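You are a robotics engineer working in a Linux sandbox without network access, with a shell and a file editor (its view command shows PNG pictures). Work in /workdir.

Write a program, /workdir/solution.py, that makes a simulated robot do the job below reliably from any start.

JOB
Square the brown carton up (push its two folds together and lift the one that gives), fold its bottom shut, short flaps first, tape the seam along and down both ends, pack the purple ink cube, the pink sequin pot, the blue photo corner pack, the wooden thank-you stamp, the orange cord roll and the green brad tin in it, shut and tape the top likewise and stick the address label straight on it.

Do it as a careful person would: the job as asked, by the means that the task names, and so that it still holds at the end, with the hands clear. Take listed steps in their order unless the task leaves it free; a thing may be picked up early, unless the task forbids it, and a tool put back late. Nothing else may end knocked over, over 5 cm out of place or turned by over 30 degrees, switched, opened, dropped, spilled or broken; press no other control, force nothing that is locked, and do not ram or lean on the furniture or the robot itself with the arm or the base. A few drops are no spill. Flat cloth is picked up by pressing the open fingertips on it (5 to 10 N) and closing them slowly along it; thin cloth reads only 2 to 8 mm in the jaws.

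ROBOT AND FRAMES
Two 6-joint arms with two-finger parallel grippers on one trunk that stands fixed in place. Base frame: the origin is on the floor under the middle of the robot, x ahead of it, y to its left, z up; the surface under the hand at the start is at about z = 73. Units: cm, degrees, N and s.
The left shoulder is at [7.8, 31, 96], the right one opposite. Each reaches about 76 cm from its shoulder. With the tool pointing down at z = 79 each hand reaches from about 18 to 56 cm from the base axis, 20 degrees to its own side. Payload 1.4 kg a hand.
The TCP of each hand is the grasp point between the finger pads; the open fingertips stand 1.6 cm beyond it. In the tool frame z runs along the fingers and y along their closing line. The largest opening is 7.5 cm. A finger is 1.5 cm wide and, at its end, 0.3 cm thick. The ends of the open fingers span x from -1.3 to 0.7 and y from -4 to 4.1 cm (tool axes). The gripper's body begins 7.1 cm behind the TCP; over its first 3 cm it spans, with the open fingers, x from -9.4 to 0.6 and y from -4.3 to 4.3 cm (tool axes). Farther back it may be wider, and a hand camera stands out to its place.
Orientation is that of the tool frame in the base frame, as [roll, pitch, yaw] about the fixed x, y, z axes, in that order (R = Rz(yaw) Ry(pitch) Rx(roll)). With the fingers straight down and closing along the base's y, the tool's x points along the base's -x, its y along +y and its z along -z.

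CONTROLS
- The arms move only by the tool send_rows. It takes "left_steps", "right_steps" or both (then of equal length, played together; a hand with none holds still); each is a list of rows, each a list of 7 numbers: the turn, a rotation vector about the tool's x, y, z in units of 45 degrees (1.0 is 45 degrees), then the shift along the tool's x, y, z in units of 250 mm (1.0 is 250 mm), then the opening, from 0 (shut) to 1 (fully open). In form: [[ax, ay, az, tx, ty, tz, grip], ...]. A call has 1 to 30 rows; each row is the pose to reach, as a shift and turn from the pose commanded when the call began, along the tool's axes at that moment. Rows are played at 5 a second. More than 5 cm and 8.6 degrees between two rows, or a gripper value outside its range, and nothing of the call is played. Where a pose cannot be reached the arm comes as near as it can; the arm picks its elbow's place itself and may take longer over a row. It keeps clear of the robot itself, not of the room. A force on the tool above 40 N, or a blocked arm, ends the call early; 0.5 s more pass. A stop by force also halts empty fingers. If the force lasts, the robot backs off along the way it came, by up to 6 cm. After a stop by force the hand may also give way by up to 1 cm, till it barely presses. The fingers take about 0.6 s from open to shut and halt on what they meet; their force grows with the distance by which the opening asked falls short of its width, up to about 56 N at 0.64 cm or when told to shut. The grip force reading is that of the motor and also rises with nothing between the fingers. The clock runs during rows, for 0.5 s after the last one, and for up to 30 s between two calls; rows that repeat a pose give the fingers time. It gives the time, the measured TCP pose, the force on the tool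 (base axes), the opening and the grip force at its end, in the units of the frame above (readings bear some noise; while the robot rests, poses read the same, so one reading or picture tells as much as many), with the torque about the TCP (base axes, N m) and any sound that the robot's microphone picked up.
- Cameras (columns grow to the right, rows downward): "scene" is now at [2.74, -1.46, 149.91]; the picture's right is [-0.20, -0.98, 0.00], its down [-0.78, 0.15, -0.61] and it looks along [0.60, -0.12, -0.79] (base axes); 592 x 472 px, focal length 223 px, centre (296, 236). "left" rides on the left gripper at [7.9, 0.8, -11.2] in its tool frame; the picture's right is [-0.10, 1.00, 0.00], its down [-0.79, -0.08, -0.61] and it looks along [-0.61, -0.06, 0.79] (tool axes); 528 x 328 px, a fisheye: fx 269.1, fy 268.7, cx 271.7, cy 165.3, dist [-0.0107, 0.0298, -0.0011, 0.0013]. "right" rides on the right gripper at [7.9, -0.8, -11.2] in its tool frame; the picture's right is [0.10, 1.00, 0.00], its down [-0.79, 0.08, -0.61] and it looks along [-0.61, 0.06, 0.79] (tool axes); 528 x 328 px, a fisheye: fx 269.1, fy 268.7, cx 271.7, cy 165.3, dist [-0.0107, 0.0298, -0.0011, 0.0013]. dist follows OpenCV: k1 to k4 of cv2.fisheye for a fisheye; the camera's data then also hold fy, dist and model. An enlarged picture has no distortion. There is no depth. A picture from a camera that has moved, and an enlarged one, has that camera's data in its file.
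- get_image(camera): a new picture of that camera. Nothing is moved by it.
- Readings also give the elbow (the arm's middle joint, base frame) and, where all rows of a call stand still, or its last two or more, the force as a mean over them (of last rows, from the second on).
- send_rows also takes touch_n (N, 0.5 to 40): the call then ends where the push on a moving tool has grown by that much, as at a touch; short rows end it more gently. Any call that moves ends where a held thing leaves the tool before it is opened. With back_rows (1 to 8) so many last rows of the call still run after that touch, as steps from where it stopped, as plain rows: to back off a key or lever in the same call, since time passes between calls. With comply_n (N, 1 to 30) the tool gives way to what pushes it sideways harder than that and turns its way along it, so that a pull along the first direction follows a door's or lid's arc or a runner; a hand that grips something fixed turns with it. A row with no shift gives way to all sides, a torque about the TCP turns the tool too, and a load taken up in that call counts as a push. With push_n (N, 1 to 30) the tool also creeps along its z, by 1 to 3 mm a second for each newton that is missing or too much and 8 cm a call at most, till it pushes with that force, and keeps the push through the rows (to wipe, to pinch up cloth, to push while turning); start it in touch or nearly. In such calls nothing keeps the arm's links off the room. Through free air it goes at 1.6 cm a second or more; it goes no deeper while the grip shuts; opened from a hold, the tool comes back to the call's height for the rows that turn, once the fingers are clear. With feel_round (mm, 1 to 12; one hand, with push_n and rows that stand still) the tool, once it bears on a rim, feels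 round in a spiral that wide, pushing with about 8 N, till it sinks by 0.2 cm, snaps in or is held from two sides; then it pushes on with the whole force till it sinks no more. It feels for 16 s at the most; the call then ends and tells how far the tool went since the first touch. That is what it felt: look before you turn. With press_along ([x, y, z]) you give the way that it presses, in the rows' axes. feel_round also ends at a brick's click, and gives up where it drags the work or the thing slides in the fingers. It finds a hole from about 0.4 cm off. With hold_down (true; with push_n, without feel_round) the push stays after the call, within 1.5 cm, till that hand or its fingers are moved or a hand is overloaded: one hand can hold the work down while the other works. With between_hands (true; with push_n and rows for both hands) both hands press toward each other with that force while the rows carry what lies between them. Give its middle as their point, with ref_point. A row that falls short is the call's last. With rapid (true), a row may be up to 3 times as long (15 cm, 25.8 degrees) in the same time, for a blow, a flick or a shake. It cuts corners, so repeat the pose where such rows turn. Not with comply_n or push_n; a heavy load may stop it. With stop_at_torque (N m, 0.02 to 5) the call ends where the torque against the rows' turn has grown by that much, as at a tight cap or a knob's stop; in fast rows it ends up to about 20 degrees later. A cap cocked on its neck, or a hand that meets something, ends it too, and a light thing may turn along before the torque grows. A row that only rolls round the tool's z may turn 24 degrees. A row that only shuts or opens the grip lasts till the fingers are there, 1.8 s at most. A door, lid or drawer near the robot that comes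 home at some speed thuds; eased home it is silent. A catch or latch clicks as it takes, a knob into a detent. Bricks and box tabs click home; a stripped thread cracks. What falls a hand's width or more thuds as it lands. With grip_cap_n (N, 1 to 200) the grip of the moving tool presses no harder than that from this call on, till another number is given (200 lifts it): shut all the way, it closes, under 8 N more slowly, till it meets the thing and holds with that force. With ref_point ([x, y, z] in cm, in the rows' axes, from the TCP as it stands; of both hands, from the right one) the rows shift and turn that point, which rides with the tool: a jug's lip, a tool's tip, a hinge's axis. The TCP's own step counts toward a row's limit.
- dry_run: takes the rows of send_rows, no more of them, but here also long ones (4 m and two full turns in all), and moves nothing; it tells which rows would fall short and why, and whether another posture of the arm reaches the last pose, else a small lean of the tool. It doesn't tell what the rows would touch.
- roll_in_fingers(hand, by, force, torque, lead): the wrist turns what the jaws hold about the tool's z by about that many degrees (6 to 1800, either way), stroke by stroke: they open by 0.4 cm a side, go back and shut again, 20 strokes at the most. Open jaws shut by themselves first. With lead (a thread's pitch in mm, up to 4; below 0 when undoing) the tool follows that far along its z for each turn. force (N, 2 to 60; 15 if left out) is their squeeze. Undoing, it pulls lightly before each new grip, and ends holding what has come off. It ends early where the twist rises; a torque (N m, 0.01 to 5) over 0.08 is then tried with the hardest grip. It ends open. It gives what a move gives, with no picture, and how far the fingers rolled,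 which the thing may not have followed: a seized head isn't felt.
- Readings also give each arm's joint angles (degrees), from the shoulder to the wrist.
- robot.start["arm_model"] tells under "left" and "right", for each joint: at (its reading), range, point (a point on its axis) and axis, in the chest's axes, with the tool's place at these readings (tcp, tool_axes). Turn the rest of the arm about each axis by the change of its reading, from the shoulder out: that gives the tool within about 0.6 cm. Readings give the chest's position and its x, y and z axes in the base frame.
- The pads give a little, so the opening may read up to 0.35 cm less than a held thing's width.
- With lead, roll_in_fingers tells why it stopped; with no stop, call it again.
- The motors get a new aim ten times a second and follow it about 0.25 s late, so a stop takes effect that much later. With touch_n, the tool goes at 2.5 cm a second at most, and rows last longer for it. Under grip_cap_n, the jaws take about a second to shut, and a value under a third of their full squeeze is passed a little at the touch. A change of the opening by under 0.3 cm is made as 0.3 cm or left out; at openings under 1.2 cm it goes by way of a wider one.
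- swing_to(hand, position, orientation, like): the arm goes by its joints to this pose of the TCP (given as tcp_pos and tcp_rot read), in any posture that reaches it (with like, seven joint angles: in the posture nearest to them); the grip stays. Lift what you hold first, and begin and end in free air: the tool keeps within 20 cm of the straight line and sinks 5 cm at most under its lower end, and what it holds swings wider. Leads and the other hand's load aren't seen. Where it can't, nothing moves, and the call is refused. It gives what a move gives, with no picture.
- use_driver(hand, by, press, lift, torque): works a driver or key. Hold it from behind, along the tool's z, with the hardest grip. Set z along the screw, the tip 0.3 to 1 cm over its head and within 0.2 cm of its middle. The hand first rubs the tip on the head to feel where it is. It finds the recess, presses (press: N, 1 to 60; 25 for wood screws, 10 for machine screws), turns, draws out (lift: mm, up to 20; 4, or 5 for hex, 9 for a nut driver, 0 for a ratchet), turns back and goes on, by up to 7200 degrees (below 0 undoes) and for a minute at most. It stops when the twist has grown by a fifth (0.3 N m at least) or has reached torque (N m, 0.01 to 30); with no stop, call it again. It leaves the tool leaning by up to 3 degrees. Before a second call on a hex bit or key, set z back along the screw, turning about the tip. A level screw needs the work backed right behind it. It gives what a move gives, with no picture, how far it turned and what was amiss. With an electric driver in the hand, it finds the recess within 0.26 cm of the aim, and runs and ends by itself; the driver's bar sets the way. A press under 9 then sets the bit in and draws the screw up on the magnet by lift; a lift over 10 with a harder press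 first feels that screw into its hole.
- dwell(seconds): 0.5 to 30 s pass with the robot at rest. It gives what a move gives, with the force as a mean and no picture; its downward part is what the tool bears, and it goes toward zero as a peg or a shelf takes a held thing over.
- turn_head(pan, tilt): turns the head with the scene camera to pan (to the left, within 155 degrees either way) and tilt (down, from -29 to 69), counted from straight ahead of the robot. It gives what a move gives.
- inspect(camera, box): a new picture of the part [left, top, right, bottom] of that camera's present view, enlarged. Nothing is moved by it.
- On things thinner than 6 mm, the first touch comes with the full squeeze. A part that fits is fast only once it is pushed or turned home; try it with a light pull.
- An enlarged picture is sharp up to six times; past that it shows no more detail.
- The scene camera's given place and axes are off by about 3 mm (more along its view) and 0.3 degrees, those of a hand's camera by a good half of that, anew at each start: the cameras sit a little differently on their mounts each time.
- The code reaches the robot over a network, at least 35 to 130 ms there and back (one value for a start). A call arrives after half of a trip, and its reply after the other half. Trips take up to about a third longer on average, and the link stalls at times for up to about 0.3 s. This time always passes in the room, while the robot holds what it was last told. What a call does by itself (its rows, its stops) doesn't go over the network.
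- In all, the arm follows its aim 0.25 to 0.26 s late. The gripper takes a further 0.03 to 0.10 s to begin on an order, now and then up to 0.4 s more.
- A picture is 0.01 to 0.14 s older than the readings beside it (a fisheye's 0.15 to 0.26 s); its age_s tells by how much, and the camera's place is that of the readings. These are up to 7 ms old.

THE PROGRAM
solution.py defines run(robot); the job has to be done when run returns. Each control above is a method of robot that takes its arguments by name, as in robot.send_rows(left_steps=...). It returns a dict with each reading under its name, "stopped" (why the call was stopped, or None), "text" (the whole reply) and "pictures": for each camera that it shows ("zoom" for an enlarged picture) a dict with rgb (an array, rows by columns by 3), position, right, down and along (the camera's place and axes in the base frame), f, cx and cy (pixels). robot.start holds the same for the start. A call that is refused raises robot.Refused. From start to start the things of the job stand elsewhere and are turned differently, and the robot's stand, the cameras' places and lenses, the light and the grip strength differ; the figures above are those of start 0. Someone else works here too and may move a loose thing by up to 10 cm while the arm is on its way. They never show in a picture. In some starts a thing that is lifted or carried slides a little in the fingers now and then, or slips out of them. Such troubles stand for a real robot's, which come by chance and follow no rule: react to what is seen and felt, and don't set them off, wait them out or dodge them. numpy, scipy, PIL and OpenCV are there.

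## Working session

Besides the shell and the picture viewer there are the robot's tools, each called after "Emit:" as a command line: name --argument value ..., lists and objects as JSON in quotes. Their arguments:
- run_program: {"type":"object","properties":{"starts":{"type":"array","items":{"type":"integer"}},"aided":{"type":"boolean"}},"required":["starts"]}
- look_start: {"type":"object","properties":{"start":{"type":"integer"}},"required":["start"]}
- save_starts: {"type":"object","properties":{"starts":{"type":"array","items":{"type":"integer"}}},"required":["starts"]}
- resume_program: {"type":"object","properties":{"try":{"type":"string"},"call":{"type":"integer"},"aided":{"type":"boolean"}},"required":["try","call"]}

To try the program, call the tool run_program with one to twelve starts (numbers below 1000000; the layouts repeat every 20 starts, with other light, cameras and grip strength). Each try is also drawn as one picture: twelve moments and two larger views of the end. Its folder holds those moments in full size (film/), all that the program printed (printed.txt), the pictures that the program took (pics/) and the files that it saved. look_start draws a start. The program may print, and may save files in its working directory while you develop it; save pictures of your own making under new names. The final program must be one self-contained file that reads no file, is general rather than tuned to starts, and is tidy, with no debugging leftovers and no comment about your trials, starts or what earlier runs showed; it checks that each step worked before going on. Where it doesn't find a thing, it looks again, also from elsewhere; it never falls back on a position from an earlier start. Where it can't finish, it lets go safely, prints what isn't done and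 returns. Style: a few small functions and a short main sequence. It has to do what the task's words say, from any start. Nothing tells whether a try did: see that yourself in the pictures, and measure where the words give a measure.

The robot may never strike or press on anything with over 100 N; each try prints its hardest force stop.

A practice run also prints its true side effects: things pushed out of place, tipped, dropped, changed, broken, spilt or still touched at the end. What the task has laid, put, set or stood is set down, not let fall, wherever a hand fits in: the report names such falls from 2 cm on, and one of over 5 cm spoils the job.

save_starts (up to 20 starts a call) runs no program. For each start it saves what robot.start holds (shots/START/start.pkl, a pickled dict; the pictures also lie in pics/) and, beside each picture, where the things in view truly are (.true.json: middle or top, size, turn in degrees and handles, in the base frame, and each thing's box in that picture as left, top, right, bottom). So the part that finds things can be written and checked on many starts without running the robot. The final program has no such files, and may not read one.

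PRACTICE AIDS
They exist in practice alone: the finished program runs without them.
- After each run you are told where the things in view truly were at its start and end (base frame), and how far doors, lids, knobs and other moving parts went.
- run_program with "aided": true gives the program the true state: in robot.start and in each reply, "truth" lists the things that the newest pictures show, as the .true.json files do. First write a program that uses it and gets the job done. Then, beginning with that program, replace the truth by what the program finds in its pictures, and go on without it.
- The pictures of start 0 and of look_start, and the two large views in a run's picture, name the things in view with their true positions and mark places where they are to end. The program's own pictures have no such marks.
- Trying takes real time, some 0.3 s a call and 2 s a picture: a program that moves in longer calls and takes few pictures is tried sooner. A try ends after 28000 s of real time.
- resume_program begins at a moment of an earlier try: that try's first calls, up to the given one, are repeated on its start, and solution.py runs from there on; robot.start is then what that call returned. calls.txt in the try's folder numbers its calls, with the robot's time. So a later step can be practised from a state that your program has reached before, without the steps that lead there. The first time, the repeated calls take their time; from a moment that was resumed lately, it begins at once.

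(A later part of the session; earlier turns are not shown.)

```bash
cd /workdir && ls && wc -l core.py aid.py cam.py see.py box.py job.py tape.py items.py label.py cal.py main.py dj.py tdev.py t4.py solution.py
```

```text
aid.py
b1.py
b2.py
b3.py
b4.py
box.py
c1.py
c2.py
cal.py
cam.py
core.py
dj.py
ed.py
g1.py
h4.py
items.py
job.py
k1.py
k2.py
k3.py
k4.py
k5.py
k6.py
k7.py
k8.py
k9.py
label.py
last.sh
lb1.py
main.py
mk.sh
mont.py
off.py
offplan.py
old
pics
pk1.py
rooms
runs
s2.py
see.py
shots
solution.py
start0
t0.py
t1.py
t2.py
t3.py
t4.py
t5.py
t6.py
t7.py
tape.py
tdev.py
v2.py
v3.py
v4.py
v5.py
v6.py
v7.py
v8.py
   324 core.py
    58 aid.py
    51 cam.py
   151 see.py
   181 box.py
   363 job.py
   246 tape.py
   204 items.py
   106 label.py
   107 cal.py
   129 main.py
    29 dj.py
     6 tdev.py
     9 t4.py
  1951 solution.py
  3915 total
```

```bash
cd /workdir && cat core.py cam.py
```

```text
import collections
import contextlib
import itertools

import cv2
import numpy as np
from scipy import ndimage, optimize
from scipy.spatial.transform import Rotation

X, Y, Z = np.eye(3)
TABLE = 73.0
HANDS = ("left", "right")
SIDE = {"left": 1, "right": -1}


class Failed(Exception):
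    """A step of the job did not work."""


# ---------------------------------------------------------------- geometry

def vec(*values):
    return np.array(values, float)


def unit(v):
    return v / np.linalg.norm(v, axis=-1, keepdims=True)


def rot(axis, degrees):
    return Rotation.from_rotvec(np.multiply.outer(np.radians(degrees), axis)).as_matrix()


def turn_between(a, b):
    return np.degrees(Rotation.from_matrix(a.T @ b).magnitude())


def sin(degrees):
    return np.sin(np.radians(degrees))


def cos(degrees):
    return np.cos(np.radians(degrees))


def heading(v):
    return np.degrees(np.arctan2(v[..., 1], v[..., 0]))


def wrap(degrees, period=360):
    return (degrees + period / 2) % period - period / 2


DOWN = rot(Y, 180)


def tool(yaw=0, lean=0, pitch=0, roll=0):
    """Fingers down, rolled, their tips pitched ahead and leant to the left, all turned by yaw."""
    return rot(Z, yaw) @ rot(X, lean) @ rot(Y, -pitch) @ DOWN @ rot(Z, roll)


# ---------------------------------------------------------------- the arms' model

LIMITS = vec((-148, 173), (-88, 118), (2, 175), (-88, 88), (2, 178), (-118, 118))
STIFFNESS = vec(250, 250, 250, 12.5, 12.5, 10)
UPPER_ARM, FOREARM, WRIST_LINK, WRIST = 26.4, 25.224, 7.4, vec(-4.4, 0, -16.63)
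TRIM = {hand: np.zeros(9) for hand in HANDS}  # what each arm's readings lack: six joint angles and a shift
AS_READ = np.zeros(9)
PARK = {"left": vec(-10, -35, 120, 75, 90, 0), "right": vec(-65, -20, 110, 70, 90, 0)}


def forward(hand, q, trim=None):
    """Tool position and axes, and points along the arm, for arrays of joint angles."""
    s, trim = -SIDE[hand], TRIM[hand] if trim is None else trim
    q1, q2, q3, q4, q5, q6 = np.moveaxis((q + trim[:6])[..., None], -2, 0)
    out, across = cos(q1) * X + sin(s * q1) * Y, cos(q1) * Y - sin(s * q1) * X

    def rising(angle):
        return cos(angle) * out + sin(angle) * Z

    shoulder = vec(6, -30 * s, 96) + trim[6:] + 2 * out
    elbow = shoulder + UPPER_ARM * rising(90 - q2)
    joint = elbow + FOREARM * rising(103.76 - q2 - q3)
    link, up = rising(90 - q2 - q3 - q4), rising(180 - q2 - q3 - q4)
    wrist = joint + WRIST_LINK * link
    z = sin(q5) * link + s * cos(q5) * across
    x = np.cross(up, z) * sin(s * q6) - up * cos(q6)
    axes = np.stack([x, np.cross(z, x), z], -1)
    back = elbow + 5 * rising(180 - q2 - q3)
    arm = [wrist, wrist + 5.5 * up, joint, (joint + wrist + 5 * up) / 2, (elbow + back) / 2]
    arm += [joint + (back - joint) * t for t in (.25, .5, .75)]
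    return wrist - axes @ WRIST, axes, np.stack(arm, -2)


def inverse(hand, p, axes, trim=None):
    """Joint angles for arrays of tool poses, and the degrees left to the nearest limit."""
    s, trim = -SIDE[hand], TRIM[hand] if trim is None else trim
    w = p + axes @ WRIST - vec(6, -30 * s, 96) - trim[6:]
    out = unit(w * (1, 1, 0))
    x, y, z = np.moveaxis(axes, -1, 0)
    pitch = np.degrees(np.arctan2(-z[..., 2], (z * out).sum(-1)))
    up = sin(pitch)[..., None] * out + cos(pitch)[..., None] * Z
    r = (w * out).sum(-1) - 2 - WRIST_LINK * cos(pitch)
    h = w[..., 2] + WRIST_LINK * sin(pitch)
    d = np.hypot(r, h)
    bend = np.arccos(np.clip((d * d + UPPER_ARM ** 2 - FOREARM ** 2) / (2 * d * UPPER_ARM), -1, 1))
    q2 = 90 - np.degrees(np.arctan2(h, r) + bend)
    q3 = 103.76 - q2 - np.degrees(np.arctan2(h - UPPER_ARM * cos(q2), r - UPPER_ARM * sin(q2)))
    q5 = np.degrees(np.arccos(np.clip(s * (z * np.cross(Z, out)).sum(-1), -1, 1)))
    q6 = np.degrees(np.arctan2(s * (y * up).sum(-1), -(x * up).sum(-1)))
    q = np.stack([s * heading(w), q2, q3, wrap(pitch - q2 - q3 + 90), q5, q6], -1) - trim[:6]
    margin = np.minimum(q - LIMITS[:, 0], LIMITS[:, 1] - q).min(-1)
    return q, np.minimum(margin, (51.2 - d) * 10)


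def retrimmed(hand, pose, old, new):
    """A tool pose that holds for the old trim, as it is for the new one."""
    q = inverse(hand, *pose[:2], old)[0]
    before, after = forward(hand, q, old), forward(hand, q, new)
    return pose[0] + after[0] - before[0], after[1] @ before[1].T @ pose[1]


def braced(hand, p, axes, *loads):
    """The pose to command so that the soft arm stays at (p, axes) while it exerts (force, tool point) loads."""
    q = inverse(hand, p, axes)[0]
    places, frames, _ = forward(hand, q + np.degrees(1e-4) * np.eye(6))
    torque = sum((places + frames @ at - p - axes @ at) @ force for force, at in loads) * 100
    return forward(hand, np.clip(q + np.degrees(torque / STIFFNESS), LIMITS[:, 0] + .5, LIMITS[:, 1] - .5))[:2]


def balls(hand, q, grip, extra=()):
    """The arm and the hand, without the fingertips, as balls: their middles and radii."""
    p, axes, arm = forward(hand, q)
    parts = [(-4.4, 0, -10, 3.1), (-4.4, 0, -13, 3.1), (-8.2, 0, -9.3, 1.7), (8, 0, -11.7, 2), (3.5, 0, -11.7, 1)]
    parts += [(x, y, -7, 1.3) for x in (-8.4, -4.4, -.6) for y in (-3.1, 0, 3.1)]
    for s, (x, z, radius) in itertools.product((1, -1), ((-8.3, -5.8, 1.3), (-.7, -5.8, 1.3), (-4.6, -3.6, .9), (-.4, -3.3, .9))):
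        parts.append((x, s * (grip * 3.75 + radius), z, radius))
    parts = np.array(parts + list(extra))
    middles = p[..., None, :] + np.einsum("...ij,kj->...ki", axes, parts[:, :3])
    return np.concatenate([middles, arm], -2), np.concatenate([parts[:, 3], (3.3, 4.2, 4.5, 4, 6, 4, 4.2, 4.5)])


def block(middle, half, axes=np.eye(3), rounding=0.0):
    return np.asarray(middle, float), np.asarray(half, float), axes, rounding


BODY = [block((0, 0, 83.5), (17.2, 45, 5)), block((0, 0, 120), (0, 0, 40), rounding=3.5),
        block((6, 30, 92), (0, 0, 5), rounding=6), block((6, -30, 92), (0, 0, 5), rounding=6)]


def arm_blocks(hand, poses, extra=(), spare=3.0):
    """The room that an arm claims from the other one in these poses."""
    return [block(middle, (0, 0, 0), rounding=radius + spare) for pose in poses
            for middle, radius in zip(*balls(hand, inverse(hand, *pose)[0], .4, extra))]


def clearance(middles, radii, blocks):
    """The least gap between the balls and the blocks."""
    points, gap = np.array(middles.reshape(-1, 3).T, np.float32, order="C"), np.inf
    for middle, half, axes, rounding in blocks:
        d = np.abs(np.float32(axes.T) @ points - np.float32(middle @ axes)[:, None]) - np.float32(half)[:, None]
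        gap = np.minimum(gap, np.sqrt((np.maximum(d, 0) ** 2).sum(0)) + np.minimum(d.max(0), 0) - np.float32(rounding))
    return (gap.reshape(middles.shape[:-1]) - radii).min(-1)


def hardship(hand, paths, grip, blocks, extra=(), room=1.5):
    """For each list of poses, how near it comes to the joints' limits or to the blocks: 0 if not at all."""
    q, margin = inverse(hand, *(np.array([[pose[i] for pose in path] for path in paths]) for i in (0, 1)))
    margin, gap = margin.min(-1), clearance(*balls(hand, q, grip, extra), blocks).min(-1)
    LAST["margin"], LAST["gap"] = margin, gap
    return (np.maximum(0, 15 - margin) * 2 + np.maximum(0, 4 - margin) * 50
            + np.maximum(0, room - gap) * 30 + np.maximum(0, .4 - gap) * 200)


def easiest(hand, options, poses, grip, blocks, cost=lambda *option: 0, extra=(), room=1.5):
    """Of all combinations of options, the one whose poses(...) keep best within reach and clear of the blocks."""
    options = list(itertools.product(*options))
    scores = hardship(hand, [poses(*option) for option in options], grip, blocks, extra, room)
    best = int(np.argmin(scores + [cost(*option) for option in options]))
    note("easiest", hand, options[best], "margin", LAST["margin"][best].round(), "gap", LAST["gap"][best].round(1))
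    return options[best]


def free_way(hand, start, goal, grip, blocks, extra, seed):
    """Joint angles from start to goal, by way of the posture that keeps the way short and clear."""
    extra = list(extra) + [(-.3, s * grip * 3.75, .6, 1.2) for s in (1, -1)]
    random = np.random.default_rng(seed)
    vias = start + (goal - start) * random.uniform(.1, .9, (240, 1))
    vias += random.normal(size=(240, 6)) * (25, 30, 30, 25, 15, 15) * np.linspace(0, 1.3, 240)[:, None]
    vias = np.clip(vias, LIMITS[:, 0] + (0, 30, 25, 3, 10, 3), LIMITS[:, 1] - (0, 0, 20, 3, 10, 3))[:, None]
    t = np.linspace(0, 1, 13)[1:, None]
    ways = np.concatenate([start + (vias - start) * t, vias + (goal - vias) * t], 1)
    middles, radii = balls(hand, ways, grip, extra)
    length = np.linalg.norm(np.diff(middles[..., [0, -9], :], axis=1), axis=-1).sum((1, 2))
    lack = np.maximum(0, 4 - clearance(middles, radii, blocks))
    cramped = np.maximum(0, 24 - np.linalg.norm(middles[..., -8, :2] - (6, 30 * SIDE[hand]), axis=-1)).max(1)
    cramped += np.maximum(0, 3 - inverse(hand, *forward(hand, ways)[:2])[1]).max(1)
    best = int(np.argmin(length / 2 + (lack ** 2).sum(1) * 3 + lack.max(1) * 30 + cramped * 10))
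    if lack[best].max() > 3: note("TIGHT way", hand, 4 - lack[best].max(), lack[best].argmax())
    return ways[best]


# ---------------------------------------------------------------- moving

class Arms:
    """The robot, with the pose and the grip that each hand was last told."""

    def __init__(self, robot):
        self.robot, self.reading = robot, robot.start
        self.aim = {hand: self.pose(hand) for hand in HANDS}
        self.grip = {hand: min(1.0, self.opening(hand) / 7.5) for hand in HANDS}
        self.load = dict.fromkeys(HANDS, ())

    def call(self, name, **arguments):
        try:
            reply = getattr(self.robot, name)(**arguments)
        except self.robot.Refused as refusal:
            raise Failed(f"the robot refused a call: {refusal}")
        if "left_tcp_pos" in reply:
            self.reading = reply
        return reply

    def read_pose(self, hand):
        axes = Rotation.from_euler("xyz", self.reading[hand + "_tcp_rot"], degrees=True).as_matrix()
        return np.array(self.reading[hand + "_tcp_pos"], float), axes

    def pose(self, hand):
        return retrimmed(hand, self.read_pose(hand), AS_READ, TRIM[hand])

    def point(self, hand, at):
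        p, axes = self.pose(hand)
        return p + axes @ at

    def force(self, hand):
        return np.array(self.reading[hand + "_contact_force"], float)

    def opening(self, hand):
        return self.reading[hand + "_opening"]

    def holds(self, hand):
        return self.grip[hand] == 0 and self.opening(hand) > 1.7

    def heard(self, sound):
        return sum(line.count(sound) for line in self.reading["text"].splitlines() if line.startswith("heard"))

    def play(self, paths, step=3.0, turn=7.0, **options):
        """Take the hands together through their lists of poses (position, axes[, grip]); False if stopped."""
        count = max(len(path) for path in paths.values())
        rows = {hand: [(*self.aim[hand], self.grip[hand])] for hand in paths}
        for i in range(count):
            legs = {hand: (rows[hand][-1], path[min(i, len(path) - 1)]) for hand, path in paths.items()}
            parts = max(max(np.linalg.norm(b[0] - a[0]) / step, turn_between(a[1], b[1]) / turn) for a, b in legs.values())
            parts = max(1, int(np.ceil(parts)))
            for hand, (a, b) in legs.items():
                swing = Rotation.from_matrix(a[1].T @ b[1]).as_rotvec()
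                for t in np.arange(1, parts + 1) / parts:
                    axes = a[1] @ Rotation.from_rotvec(swing * t).as_matrix()
                    rows[hand].append((a[0] + (b[0] - a[0]) * t, axes, b[2] if len(b) > 2 else a[2]))
        check_rows(rows)
        for first in range(1, len(next(iter(rows.values()))), 30):
            steps = {}
            for hand in paths:
                chunk = rows[hand][first - 1:first + 30]
                (p0, axes0, _), *told = [(*retrimmed(hand, row, TRIM[hand], AS_READ), row[2]) for row in chunk]
                steps[hand + "_steps"] = [
                    [*(Rotation.from_matrix(axes0.T @ axes).as_rotvec(degrees=True) / 45).tolist(),
                     *(axes0.T @ (p - p0) / 25).tolist(), float(grip)] for p, axes, grip in told]
                self.aim[hand], self.grip[hand] = chunk[-1][:2], chunk[-1][2]
            reply = self.call("send_rows", **steps, **options)
            if reply["stopped"] or "out of reach" in reply["text"]:
                note("STOPPED", reply["stopped"] or re.findall(".*out of reach.*", reply["text"]))
                before, self.aim = self.aim, {hand: self.pose(hand) for hand in HANDS}
                for hand in set(HANDS) - set(paths):
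                    if np.linalg.norm(before[hand][0] - self.aim[hand][0]) > 1:
                        self.play({hand: [before[hand]]}, 1)
                return False
        return True

    def shift(self, step=3.0, **given):
        shifts = {hand: given.pop(hand) for hand in HANDS if hand in given}
        return self.play({hand: [(self.aim[hand][0] + by, self.aim[hand][1])] for hand, by in shifts.items()}, step, **given)

    def jaws(self, **grips):
        return self.play({hand: [(*self.aim[hand], grip)] * 3 for hand, grip in grips.items()})

    def travel(self, hand, goal, grip, blocks):
        """Bring a hand through free air, round the blocks and the other arm, to its goal pose."""
        other, = set(HANDS) - {hand}
        if inverse(hand, *goal)[1] < -4:
            raise Failed(f"the {hand} hand does not reach there")
        blocks = blocks + arm_blocks(other, [self.pose(other)], self.load[other])
        for seed in range(3):
            ends = inverse(hand, *self.aim[hand])[0], inverse(hand, *goal)[0]
            way = free_way(hand, *ends, max(grip, self.grip[hand]), blocks, self.load[hand], seed)
            if self.play({hand: [(*pose, grip) for pose in zip(*forward(hand, way)[:2])]}, 4.3, 7.4):
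                return
        raise Failed("an arm does not get through")

    def settle(self, goals, tolerance=.12):
        """Correct the commands for sag and friction until the hands read as at their goals (position, axes)."""
        for _ in range(3):
            errors = {hand: goal[0] - self.pose(hand)[0] for hand, goal in goals.items()}
            errors = {hand: error for hand, error in errors.items() if np.linalg.norm(error) > tolerance}
            if errors:
                self.shift(**{hand: np.clip(error * .8, -1, 1) for hand, error in errors.items()})

    def track(self, goals, at, offsets):
        """Move to the goals plus the offsets, and add to these what the tools' points `at` still fall short."""
        moved = self.play({hand: [(p + offsets[hand], axes)] for hand, (p, axes) in goals.items()}, 1.5)
        for hand, (p, axes) in goals.items():
            offsets[hand] = offsets[hand] + np.clip(.8 * (p + axes @ at[hand] - self.point(hand, at[hand])), -.8, .8)
        return moved

    def touch_down(self, hand, at, reach=3.0):
        """Lower the hand until the tool's point `at` no longer follows; the height that it then reads."""
        start, free = self.point(hand, at)[2], self.force(hand)[2]
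        for depth in np.arange(.3, reach, .3):
            before = self.point(hand, at)[2]
            self.shift(**{hand: -.3 * Z})
            height, push = self.point(hand, at)[2], self.force(hand)[2] - free
            note("touch", hand[0], round(depth, 1), round(before - height, 2), round(height, 2), self.force(hand))
            if push > 7 or push > 2.5 and before - height < .1 and height > start - depth + .2:
                return height
        raise Failed("a hand did not find the surface under it")
from core import *


# ---------------------------------------------------------------- cameras

def project(picture, points):
    """Pixels (column, row) of points."""
    d = points - picture["position"]
    across, ahead = np.stack([d @ picture["right"], d @ picture["down"]], -1), (d @ picture["along"])[..., None]
    if "dist" not in picture:
        return vec(picture["cx"], picture["cy"]) + picture["f"] * across / ahead
    angle = np.arctan2(np.linalg.norm(across, axis=-1, keepdims=True), ahead)
    radius = angle * np.polyval([*picture["dist"][::-1], 1], angle ** 2)
    return vec(picture["cx"], picture["cy"]) + unit(across) * radius * (picture["f"], picture["fy"])


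def carried(picture, old, new):
    """The picture with its camera taken along from an old pose of the hand to a new one."""
    turn = new[1] @ old[1].T
    return dict(picture, position=new[0] + turn @ (picture["position"] - old[0]),
                **{axis: turn @ picture[axis] for axis in ("right", "down", "along")})


def at_height(picture, pixels, z):
    """The points at height z that these pixels show."""
    across = (pixels - vec(picture["cx"], picture["cy"])) / picture["f"]
    rays = across @ np.array([picture["right"], picture["down"]]) + picture["along"]
    return picture["position"] + rays * (z - picture["position"][2]) / rays[..., 2:]


def corners(middle, half, axes=np.eye(3)):
    return middle + (np.array(list(itertools.product((-1, 1), repeat=3))) * half) @ axes.T


class Eye:
    """The head camera, aimed at the table."""

    def __init__(self, arms, pan, tilt):
        self.arms = arms
        arms.call("turn_head", pan=pan, tilt=tilt)
        self.whole = arms.call("get_image", camera="scene")["pictures"]["scene"]

    def look(self, points):
        """An enlarged picture that holds these points."""
        size = vec(*self.whole["rgb"].shape[1::-1])
        pixels = project(self.whole, points)
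        low, high = pixels.min(0), pixels.max(0)
        half = size * np.clip(((high - low) / size).max(), 1 / 6, 1) / 2
        middle = np.clip((low + high) / 2, half, size - half)
        box = np.concatenate([middle - half, middle + half]).round().astype(int).tolist()
        return self.arms.call("inspect", camera="scene", box=box)["pictures"]["zoom"]
```

```bash
cd /workdir && cat see.py box.py
```

```text
from cam import *


# ---------------------------------------------------------------- finding things

HUB, ROLLER, ROLLER_RADIUS = vec(3.7, .85, 5.3), vec(14.1, -5, 2.85), 1.25


def shades(picture):
    """Images of log brightness, warmth (red over blue) and greenness."""
    red, green, blue = np.log(cv2.GaussianBlur(picture["rgb"].astype(np.float32), (0, 0), .8) + 4).transpose(2, 0, 1)
    return green, red - blue, green - (red + blue) / 2


def sample(image, pixels):
    return ndimage.map_coordinates(image, np.moveaxis(pixels[..., ::-1], -1, 0), order=1, mode="nearest")


def search(score, guess, spread, first=4000, rounds=12):
    """The parameters near guess with the best score(parameters, coarseness), and that score."""
    random = np.random.default_rng(0)
    tried = guess + random.uniform(-1, 1, (first, len(guess))) * spread
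    for coarseness in np.geomspace(1, .15, rounds):
        scores = score(tried, coarseness)
        best = tried[np.argsort(-scores)[:20]]
        width = np.minimum(best.std(0), np.asarray(spread) * .2) + np.asarray(spread) * .01 * coarseness
        others = best[random.integers(0, 20, 300) * random.integers(0, 2, 300)]
        others = others + random.normal(size=others.shape) * width * random.random((300, 1)) * 2
        tried = np.concatenate([best, guess + np.clip(others - guess, -1.3 * np.array(spread), 1.3 * np.array(spread))])
    return best[0], score(best[:1], .5)[0]


def contrast(picture, image, points, outward):
    """How clearly the image is higher inside an outline than outside, on average over the outline's points."""
    inner, outer = (sample(image, project(picture, points + s * outward)) for s in (-1, 1))
    return np.tanh(inner - outer).mean(-1)


def ring(first=0, last=345, count=24):
    return rot(Z, np.linspace(first, last, count)) @ X


def find_rectangle(picture, image, z, half, guess, spread, sides=(0, 1, 2, 3), band=1.6, first=12000):
    """(x, y, yaw) of a level rectangle that is higher in the image than its surroundings by 1, and how well it fits."""
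    outward = np.repeat(vec(-X, Y, X, -Y)[list(sides)], 12, 0)
    outline = (outward + np.cross(Z, outward) * np.tile(np.linspace(-.9, .9, 12), len(sides))[:, None]) * (*half, 0)

    def score(poses, coarseness):
        places, turns = np.column_stack([poses[:, :2], np.full(len(poses), z)])[:, None], rot(Z, -poses[:, 2])
        return contrast(picture, image, places + outline @ turns, band * coarseness * outward @ turns)

    return search(score, guess, spread, first)


def blobs(mask, least):
    """The pixels (column, row) of each connected part of the mask, the largest first."""
    labels, count = ndimage.label(ndimage.binary_opening(mask))
    sizes = np.bincount(labels.ravel(), minlength=2)[1:]
    return [np.argwhere(labels == i + 1)[:, ::-1].astype(float) for i in np.argsort(-sizes) if sizes[i] >= least]


def find_gun(picture):
    """Origin and axes of the tape gun on the table, from its teal hub within the roll and its teal handle, or None."""
    _, warmth, greenness = shades(picture)
    teal = (warmth < -.55) & (greenness > .12)
    handle = np.array(list(itertools.product(range(-15, -3), (-2.8, -1.7, -.6), (1.4, 2.9, 4.4)))) - HUB
    turns = rot(Z, np.arange(-180, 180, .5))
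    for part in blobs(teal, 100):
        centre, width, _ = cv2.minAreaRect(np.float32(at_height(picture, part, TABLE + 5.4)[:, :2]))
        hub = vec(*centre, TABLE + HUB[2])
        if 5 < min(width) <= max(width) < 9 and np.median(sample(warmth, project(picture, hub + 4.6 * ring()))) > .5:
            fits = ndimage.gaussian_filter1d(sample(teal * 1., project(picture, hub + handle @ turns.transpose(0, 2, 1))).mean(1), 4)
            if fits.max() > .2:
                return hub - turns[fits.argmax()] @ HUB, turns[fits.argmax()]
    return None


def fit_pose(picture, outlines, origin, axes, spread):
    """Origin and axes, near these, at which a thing's outlines (image, points, outward) fit best, and how well."""
    def moved(changes):
        return origin + changes[..., :3], Rotation.from_rotvec(changes[..., 3:], degrees=True).as_matrix() @ axes

    def score(changes, coarseness):
        origins, turned = moved(changes)
        turned = turned.transpose(0, 2, 1)
        fits = [contrast(picture, image, origins[:, None] + points @ turned, outward @ turned * coarseness)
                for image, points, outward in outlines]
        return np.mean(fits, 0) - ((changes / spread) ** 2).sum(1) * .009

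    change, fit = search(score, np.zeros(6), spread, 12000, 24)
    note("pose", change, fit * 100)
    return *moved(change), fit


def find_held_gun(picture, origin, axes):
    """Origin and axes of the gun in the hand, which are near these, from the outlines of its hub, tape and roller."""
    light, warmth, _ = shades(picture)
    rim = unit(np.cross((origin + axes @ ROLLER - picture["position"]) @ axes, Z))
    rim, span = rim * np.sign(rim[0]), np.linspace(vec(10.5, -.65, 2.85), vec(13, -5.55, 2.85), 10)
    outlines = [(warmth / .6, HUB + 3.85 * ring(), -ring())] * 2
    outlines += [(-light / .5, ROLLER + 2.45 * Z + 1.2 * ring(), ring()),
                 (warmth / .5, span + 2.42 * Z, Z[None]), (warmth / .5, span - 2.42 * Z, -Z[None]),
                 (warmth / .5, ROLLER + 1.27 * rim + np.linspace(-2, 2, 10)[:, None] * Z, rim[None])]
    origin, axes, fit = fit_pose(picture, outlines, origin, axes, (2.5, 2.5, 2.5, 5.5, 5.5, 5.5))
    if fit < .45:
        raise Failed("the tape gun is not seen in the hand")
    return origin, axes


def find_label(picture, guess, spread):
    """Middle and axes of the label on its feeder; x runs along the label, away from its free end."""
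    (x, y, yaw), fit = find_rectangle(picture, shades(picture)[0] / .6, TABLE + 7.5, (5.7, 3.8), guess, spread, band=.9)
    if fit < .55:
        raise Failed("the label is not in view")
    return vec(x, y, TABLE + 7.5), rot(Z, yaw)


class Room:
    """The table and the things round the carton."""

    def __init__(self, picture):
        light, warmth, _ = shades(picture)
        grid = np.stack(np.meshgrid(np.arange(15, 60, .25), np.arange(-70, 30), [TABLE], indexing="ij"), -1)[:, :, 0]
        profile = np.median(sample(light, project(picture, grid)), 1)
        self.edge = 16.3 + np.argmax(profile[4:] - profile[:-4]) / 4
        self.warmth = np.percentile(sample(warmth, project(picture, grid[grid[:, 0, 0] > self.edge])), 40)
        self.gun = find_gun(picture)
        if not self.gun:
            raise Failed("the tape gun is not in view")
        self.label = find_label(picture, vec(self.edge + 28, 12, 0), (14, 18, 35))
        (x, y, yaw), _ = find_rectangle(picture, -light / .6, TABLE + .8, (7.9, 11.6), vec(self.edge + 13, 16, 0), (12, 18, 90), first=24000)
        self.tray = block((x, y, TABLE), (7.9, 11.6, 1), rot(Z, yaw))
        coolness = np.maximum(self.warmth + .03 - warmth, 0) / .12
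        (x, y, yaw), _ = find_rectangle(picture, coolness, TABLE, (2, 21), vec(self.edge + 42, -18, 0), (12, 22, 30), (0, 0, 0, 1, 3), 1.2)
        leaning = rot(Z, yaw) @ rot(Y, 30)
        self.card = block(vec(x, y, TABLE) + leaning @ vec(-.1, 0, 13.8), (2, 22, 16), leaning)
        self.packed, self.gun_there = False, True

    def blocks(self):
        """What the arms have to keep clear of, but for the carton."""
        (label, along), (tray, half, across, _) = self.label, self.tray
        things = [block((self.edge + 50, 0, TABLE - 10), (51, 100, 10)), *BODY,
                  block((80, 66, 100), (50, 20, 50)), self.card,
                  block(label + along @ vec(2.6, 0, -3.8), (5.9, 6, 3.8), along), block(label, (5.7, 3.8, .1), along),
                  self.tray, block(tray, (6.1, 10, 1 if self.packed else 3.4), across)]
        if self.gun_there:
            origin, axes = self.gun
            things += [block(origin + axes @ vec(3.7, .85, 2.7), (5, 2.1, 2.8), axes @ rot(Z, a)) for a in (0, 45, 90, 135)]
            things += [block(origin + axes @ vec(-8.9, -1.7, 2.9), (6.5, 1.2, 1.7), axes),
                       block(origin + axes @ vec(12, -2.5, 2.8), (4.5, 1.5, 2.8), axes @ rot(Z, -55))]
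        return things
from see import *


# ---------------------------------------------------------------- the carton

LONG, WIDE, HIGH, FLAP, CARD = 22.0, 15.0, 10.1, 7.5, .35
FLAT, LYING, BOTTOM_UP, LYING_TAPED, UPRIGHT = range(5)
OPEN, HALF_SHUT, AJAR, SHUT = (0, 0, 0, 0), (0, 0, 90, 90), (50, 50, 90, 90), (90, 90, 90, 90)


class Carton:
    """The carton on the table: x runs away from the robot, y along its long walls, z up from the table."""

    def __init__(self, x, y, yaw, stance, flaps=OPEN, skew=0.0):
        self.foot, self.yaw, self.axes = vec(x, y, TABLE), yaw, rot(Z, yaw)
        self.stance, self.flaps, self.skew, self.progress = stance, flaps, skew, (stance, sum(flaps))
        self.rim = HIGH + FLAP * (stance == BOTTOM_UP)
        self.top = self.rim + .3

    def folded(self, flaps):
        return Carton(*self.foot[:2], self.yaw, self.stance, flaps)

    def toward(self, other, share):
        return Carton(*(self.foot + (other.foot - self.foot) * share)[:2], self.yaw + (other.yaw - self.yaw) * share, self.stance)

    def off(self, other):
        """How far it is from the other place: the distance, plus 0.4 cm for each degree."""
        return np.linalg.norm(self.foot - other.foot) + .4 * abs(self.yaw - other.yaw)

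    def at(self, x, y, z):
        return self.foot + self.axes @ vec(x, y, z)

    def box(self, low, high):
        low, high = vec(*low), vec(*high)
        return block(self.at(*(low + high) / 2), (high - low) / 2, self.axes)

    def blocks(self):
        """The room that the carton takes."""
        if self.stance == FLAT:
            return [self.box((-12.6, -26, 0), (12.6, 11, 1.2))]
        if self.stance in (LYING, LYING_TAPED):
            return [self.box((-12.6, -11.4, 0), (12.6 if self.stance == LYING else 5.4, 11.4, 15.7))]
        return [self.box((-7.9, -11.4, 0), (7.9, 11.4, self.top + FLAP * cos(min(self.flaps))))]


def panels(stance, shapes):
    """Corners of the four walls and their flaps, hinge first, for rows of (x, y, yaw, skew, four flap angles)."""
    outward, reach = vec(-X, X, Y, -Y), vec(WIDE, WIDE, LONG, LONG)[:, None] / 2 + CARD
    along = np.cross(Z, outward) * (reach[::-1] - .2)
    low = FLAP if stance in (LYING, BOTTOM_UP) else .2
    rim = np.broadcast_to(outward * reach + (low + HIGH) * Z, (len(shapes), 4, 3))
    flaps = FLAP * (cos(shapes[:, 4:, None]) * Z - sin(shapes[:, 4:, None]) * outward)
    quads = np.concatenate([np.stack([rim - along, rim + along, rim + along + way, rim - along + way], 2)
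                            for way in (-(low + HIGH) * Z, flaps)], 1)
    quads[..., 1] += quads[..., 0] * sin(shapes[:, 3, None, None])
    if stance in (LYING, LYING_TAPED):
        quads = (quads - (low + HIGH / 2) * Z) @ rot(Y, 90) + (WIDE / 2 + CARD) * Z
    if stance == FLAT:
        quads = vec((-12.6, -25.9, .9), (-12.6, 10.9, .9), (12.6, 10.9, .9), (12.6, -25.9, .9))
    return quads @ rot(Z, -shapes[:, 2])[:, None] + (shapes[:, :3] * (1, 1, 0) + TABLE * Z)[:, None, None]


def in_sight(eye, points, quads):
    """Which points are hidden from the eye by none of the quadrangles."""
    sides = np.stack(np.broadcast_arrays((quads[:, 1] - quads[:, 0]), quads[:, 3] - quads[:, 0], unit(points - eye)[:, None]), -1)
    u, v, depth = np.moveaxis((np.linalg.pinv(sides) @ (points[:, None] - quads[:, 0])[..., None])[..., 0], -1, 0)
    return ~((np.abs(u - .5) < .51) & (np.abs(v - .5) < .51) & (depth > .7)).any(1)


def find_carton(picture, guess, reach, table):
    """The carton near the guess, and how well its edges fit those in the picture that border on something warmer than the table."""
    light, warmth, _ = shades(picture)
    brown = np.maximum(np.clip((warmth - table - .03) / .08, 0, 1), np.clip((light - 5.1) * 2, 0, .6))
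    eye, shape = picture["position"], vec(*guess.foot[:2], guess.yaw, 0, *guess.flaps)
    edges = [(panel, side, (side + 1) % 4, t) for panel in range(8) for side in range(4)
             if side or panel > 3 and guess.flaps[panel - 4]
             for t in np.linspace(.12, .88, 4 if side % 2 else 9 - panel % 4 // 2 * 3)]
    if guess.stance == FLAT:
        edges = [(0, side, (side + 1) % 4, t) for side in range(4) for t in np.linspace(.05, .95, 12)]

    def outline(shapes, chosen):
        quads, (panel, first, last) = panels(guess.stance, shapes), chosen[:, :3].T.astype(int)
        ways = quads[:, panel, last] - quads[:, panel, first]
        return quads[:, panel, first] + ways * chosen[:, 3:], ways

    for band, spread, count in ((1.6, (reach, reach, 3 * reach, 0, 0, 0, 0, 0), 1300 + 2 * reach ** 3),
                                (.9, (1, 1, 4, 8, 20, 20, 20, 20), 1000)):
        chosen = np.array(edges)
        chosen = chosen[in_sight(eye, outline(shape[None], chosen)[0][0], panels(guess.stance, shape[None])[0])]

        def score(shapes, coarseness):
            points, ways = outline(shapes, chosen)
            across = unit(np.cross(ways, points - eye)) * band * coarseness
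            pixels = project(picture, np.stack([points - across, points + across]))
            steps = [np.diff(sample(image, pixels), axis=0)[0] / size for image, size in ((light, .5), (warmth, .13))]
            fits = np.tanh(np.hypot(*steps)) * (.2 + .8 * sample(brown, pixels).max(0))
            return fits.mean(1) - np.abs(shapes[:, 3:] - (0, *guess.flaps)).sum(1) * 3e-4

        shape, fit = search(score, shape, spread, count, 16)
    return Carton(*shape[:3], guess.stance, guess.flaps, shape[3]), fit


# ---------------------------------------------------------------- what all steps share

class Job:
    """The arms, the head camera and what is known of the table."""

    def __init__(self, robot):
        self.arms, self.tries = Arms(robot), 0

    def look_round(self):
        for hand in HANDS:
            self.arms.travel(hand, forward(hand, PARK[hand])[:2], 1, [block((50, 0, TABLE - 10), (100, 100, 20))])
        for pan, tilt in ((-15, 55), (-25, 50), (-5, 60)):
            self.eye = Eye(self.arms, pan, tilt)
            try:
                self.room = Room(self.eye.look(corners(vec(48, -15, TABLE), (32, 55, 0))))
                self.gun_home = self.gun_stand = self.room.gun
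                return self.locate(Carton(self.room.edge + 18, -17, 0, FLAT), reach=18)
            except Failed as failure:
                print("Looking again:", failure)
        raise Failed("the things of the job are not all in view")

    def see_carton(self, guesses, reach):
        """The carton, as the one of these guesses that fits a new picture best, or None."""
        places = [corners(middle, half + (reach / 2 + 2, reach / 2 + 2, 1), axes) for guess in guesses for middle, half, axes, _ in guess.blocks()]
        picture = self.eye.look(np.concatenate(places))
        found = [find_carton(picture, guess, reach, self.room.warmth) for guess in guesses]
        carton, fit = max(found, key=lambda each: each[1])
        seen(carton, picture, guesses, [f for _, f in found])
        return carton if fit > .52 else None

    def locate(self, *guesses, reach=12):
        carton = self.see_carton(guesses, reach) or self.see_carton(guesses, 22)
        if not carton:
            raise Failed("the carton is not in view")
        self.carton = carton

    def confirm(self):
        """See that the carton has stayed where it was while the hands came."""
        carton = self.see_carton([self.carton], 12)
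        if carton and carton.off(self.carton) > 3.5:
            raise Failed("the carton has been moved")

    def locate_gun(self):
        for middle, half in ((self.room.gun[0] + 3 * Z, (24, 22, 3)), (vec(48, -25, TABLE), (32, 55, 0))):
            gun = find_gun(self.eye.look(corners(middle, half)))
            if gun:
                self.room.gun = gun
                return gun
        raise Failed("the tape gun is not in view")

    def blocks(self):
        return self.room.blocks() + self.carton.blocks()

    def travel(self, hand, goal, grip):
        self.arms.travel(hand, goal, grip, self.blocks())

    def park(self, *hands):
        for hand in hands or HANDS:
            goal = forward(hand, PARK[hand])[:2]
            if np.linalg.norm(self.arms.aim[hand][0] - goal[0]) > 1:
                self.travel(hand, goal, self.arms.grip[hand])

    def lying_place(self):
        """Where the carton can lean to the left, and the left hand gets at its near end."""
        carton = self.carton
        return Carton(np.clip(carton.foot[0], max(42, self.room.edge + 12), 51), -22.5, np.clip(carton.yaw, -10, 0), LYING)

    def middle_place(self, stance):
        """Where both hands reach into the carton."""
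        far = max(0, self.room.edge - 32)
        return Carton(41 + 1.1 * far, -15.5 + .2 * far, 3 * far, stance)

    def taping_place(self, stance):
        """Where the right arm passes the left one with the gun."""
        return Carton(max(42, self.room.edge + 11), -18.5, 37, stance, HALF_SHUT)

    def packing_place(self):
        """Where the right hand fits into the carton either way round."""
        return Carton(max(42, self.room.edge + 10), -25, 7, UPRIGHT)
```

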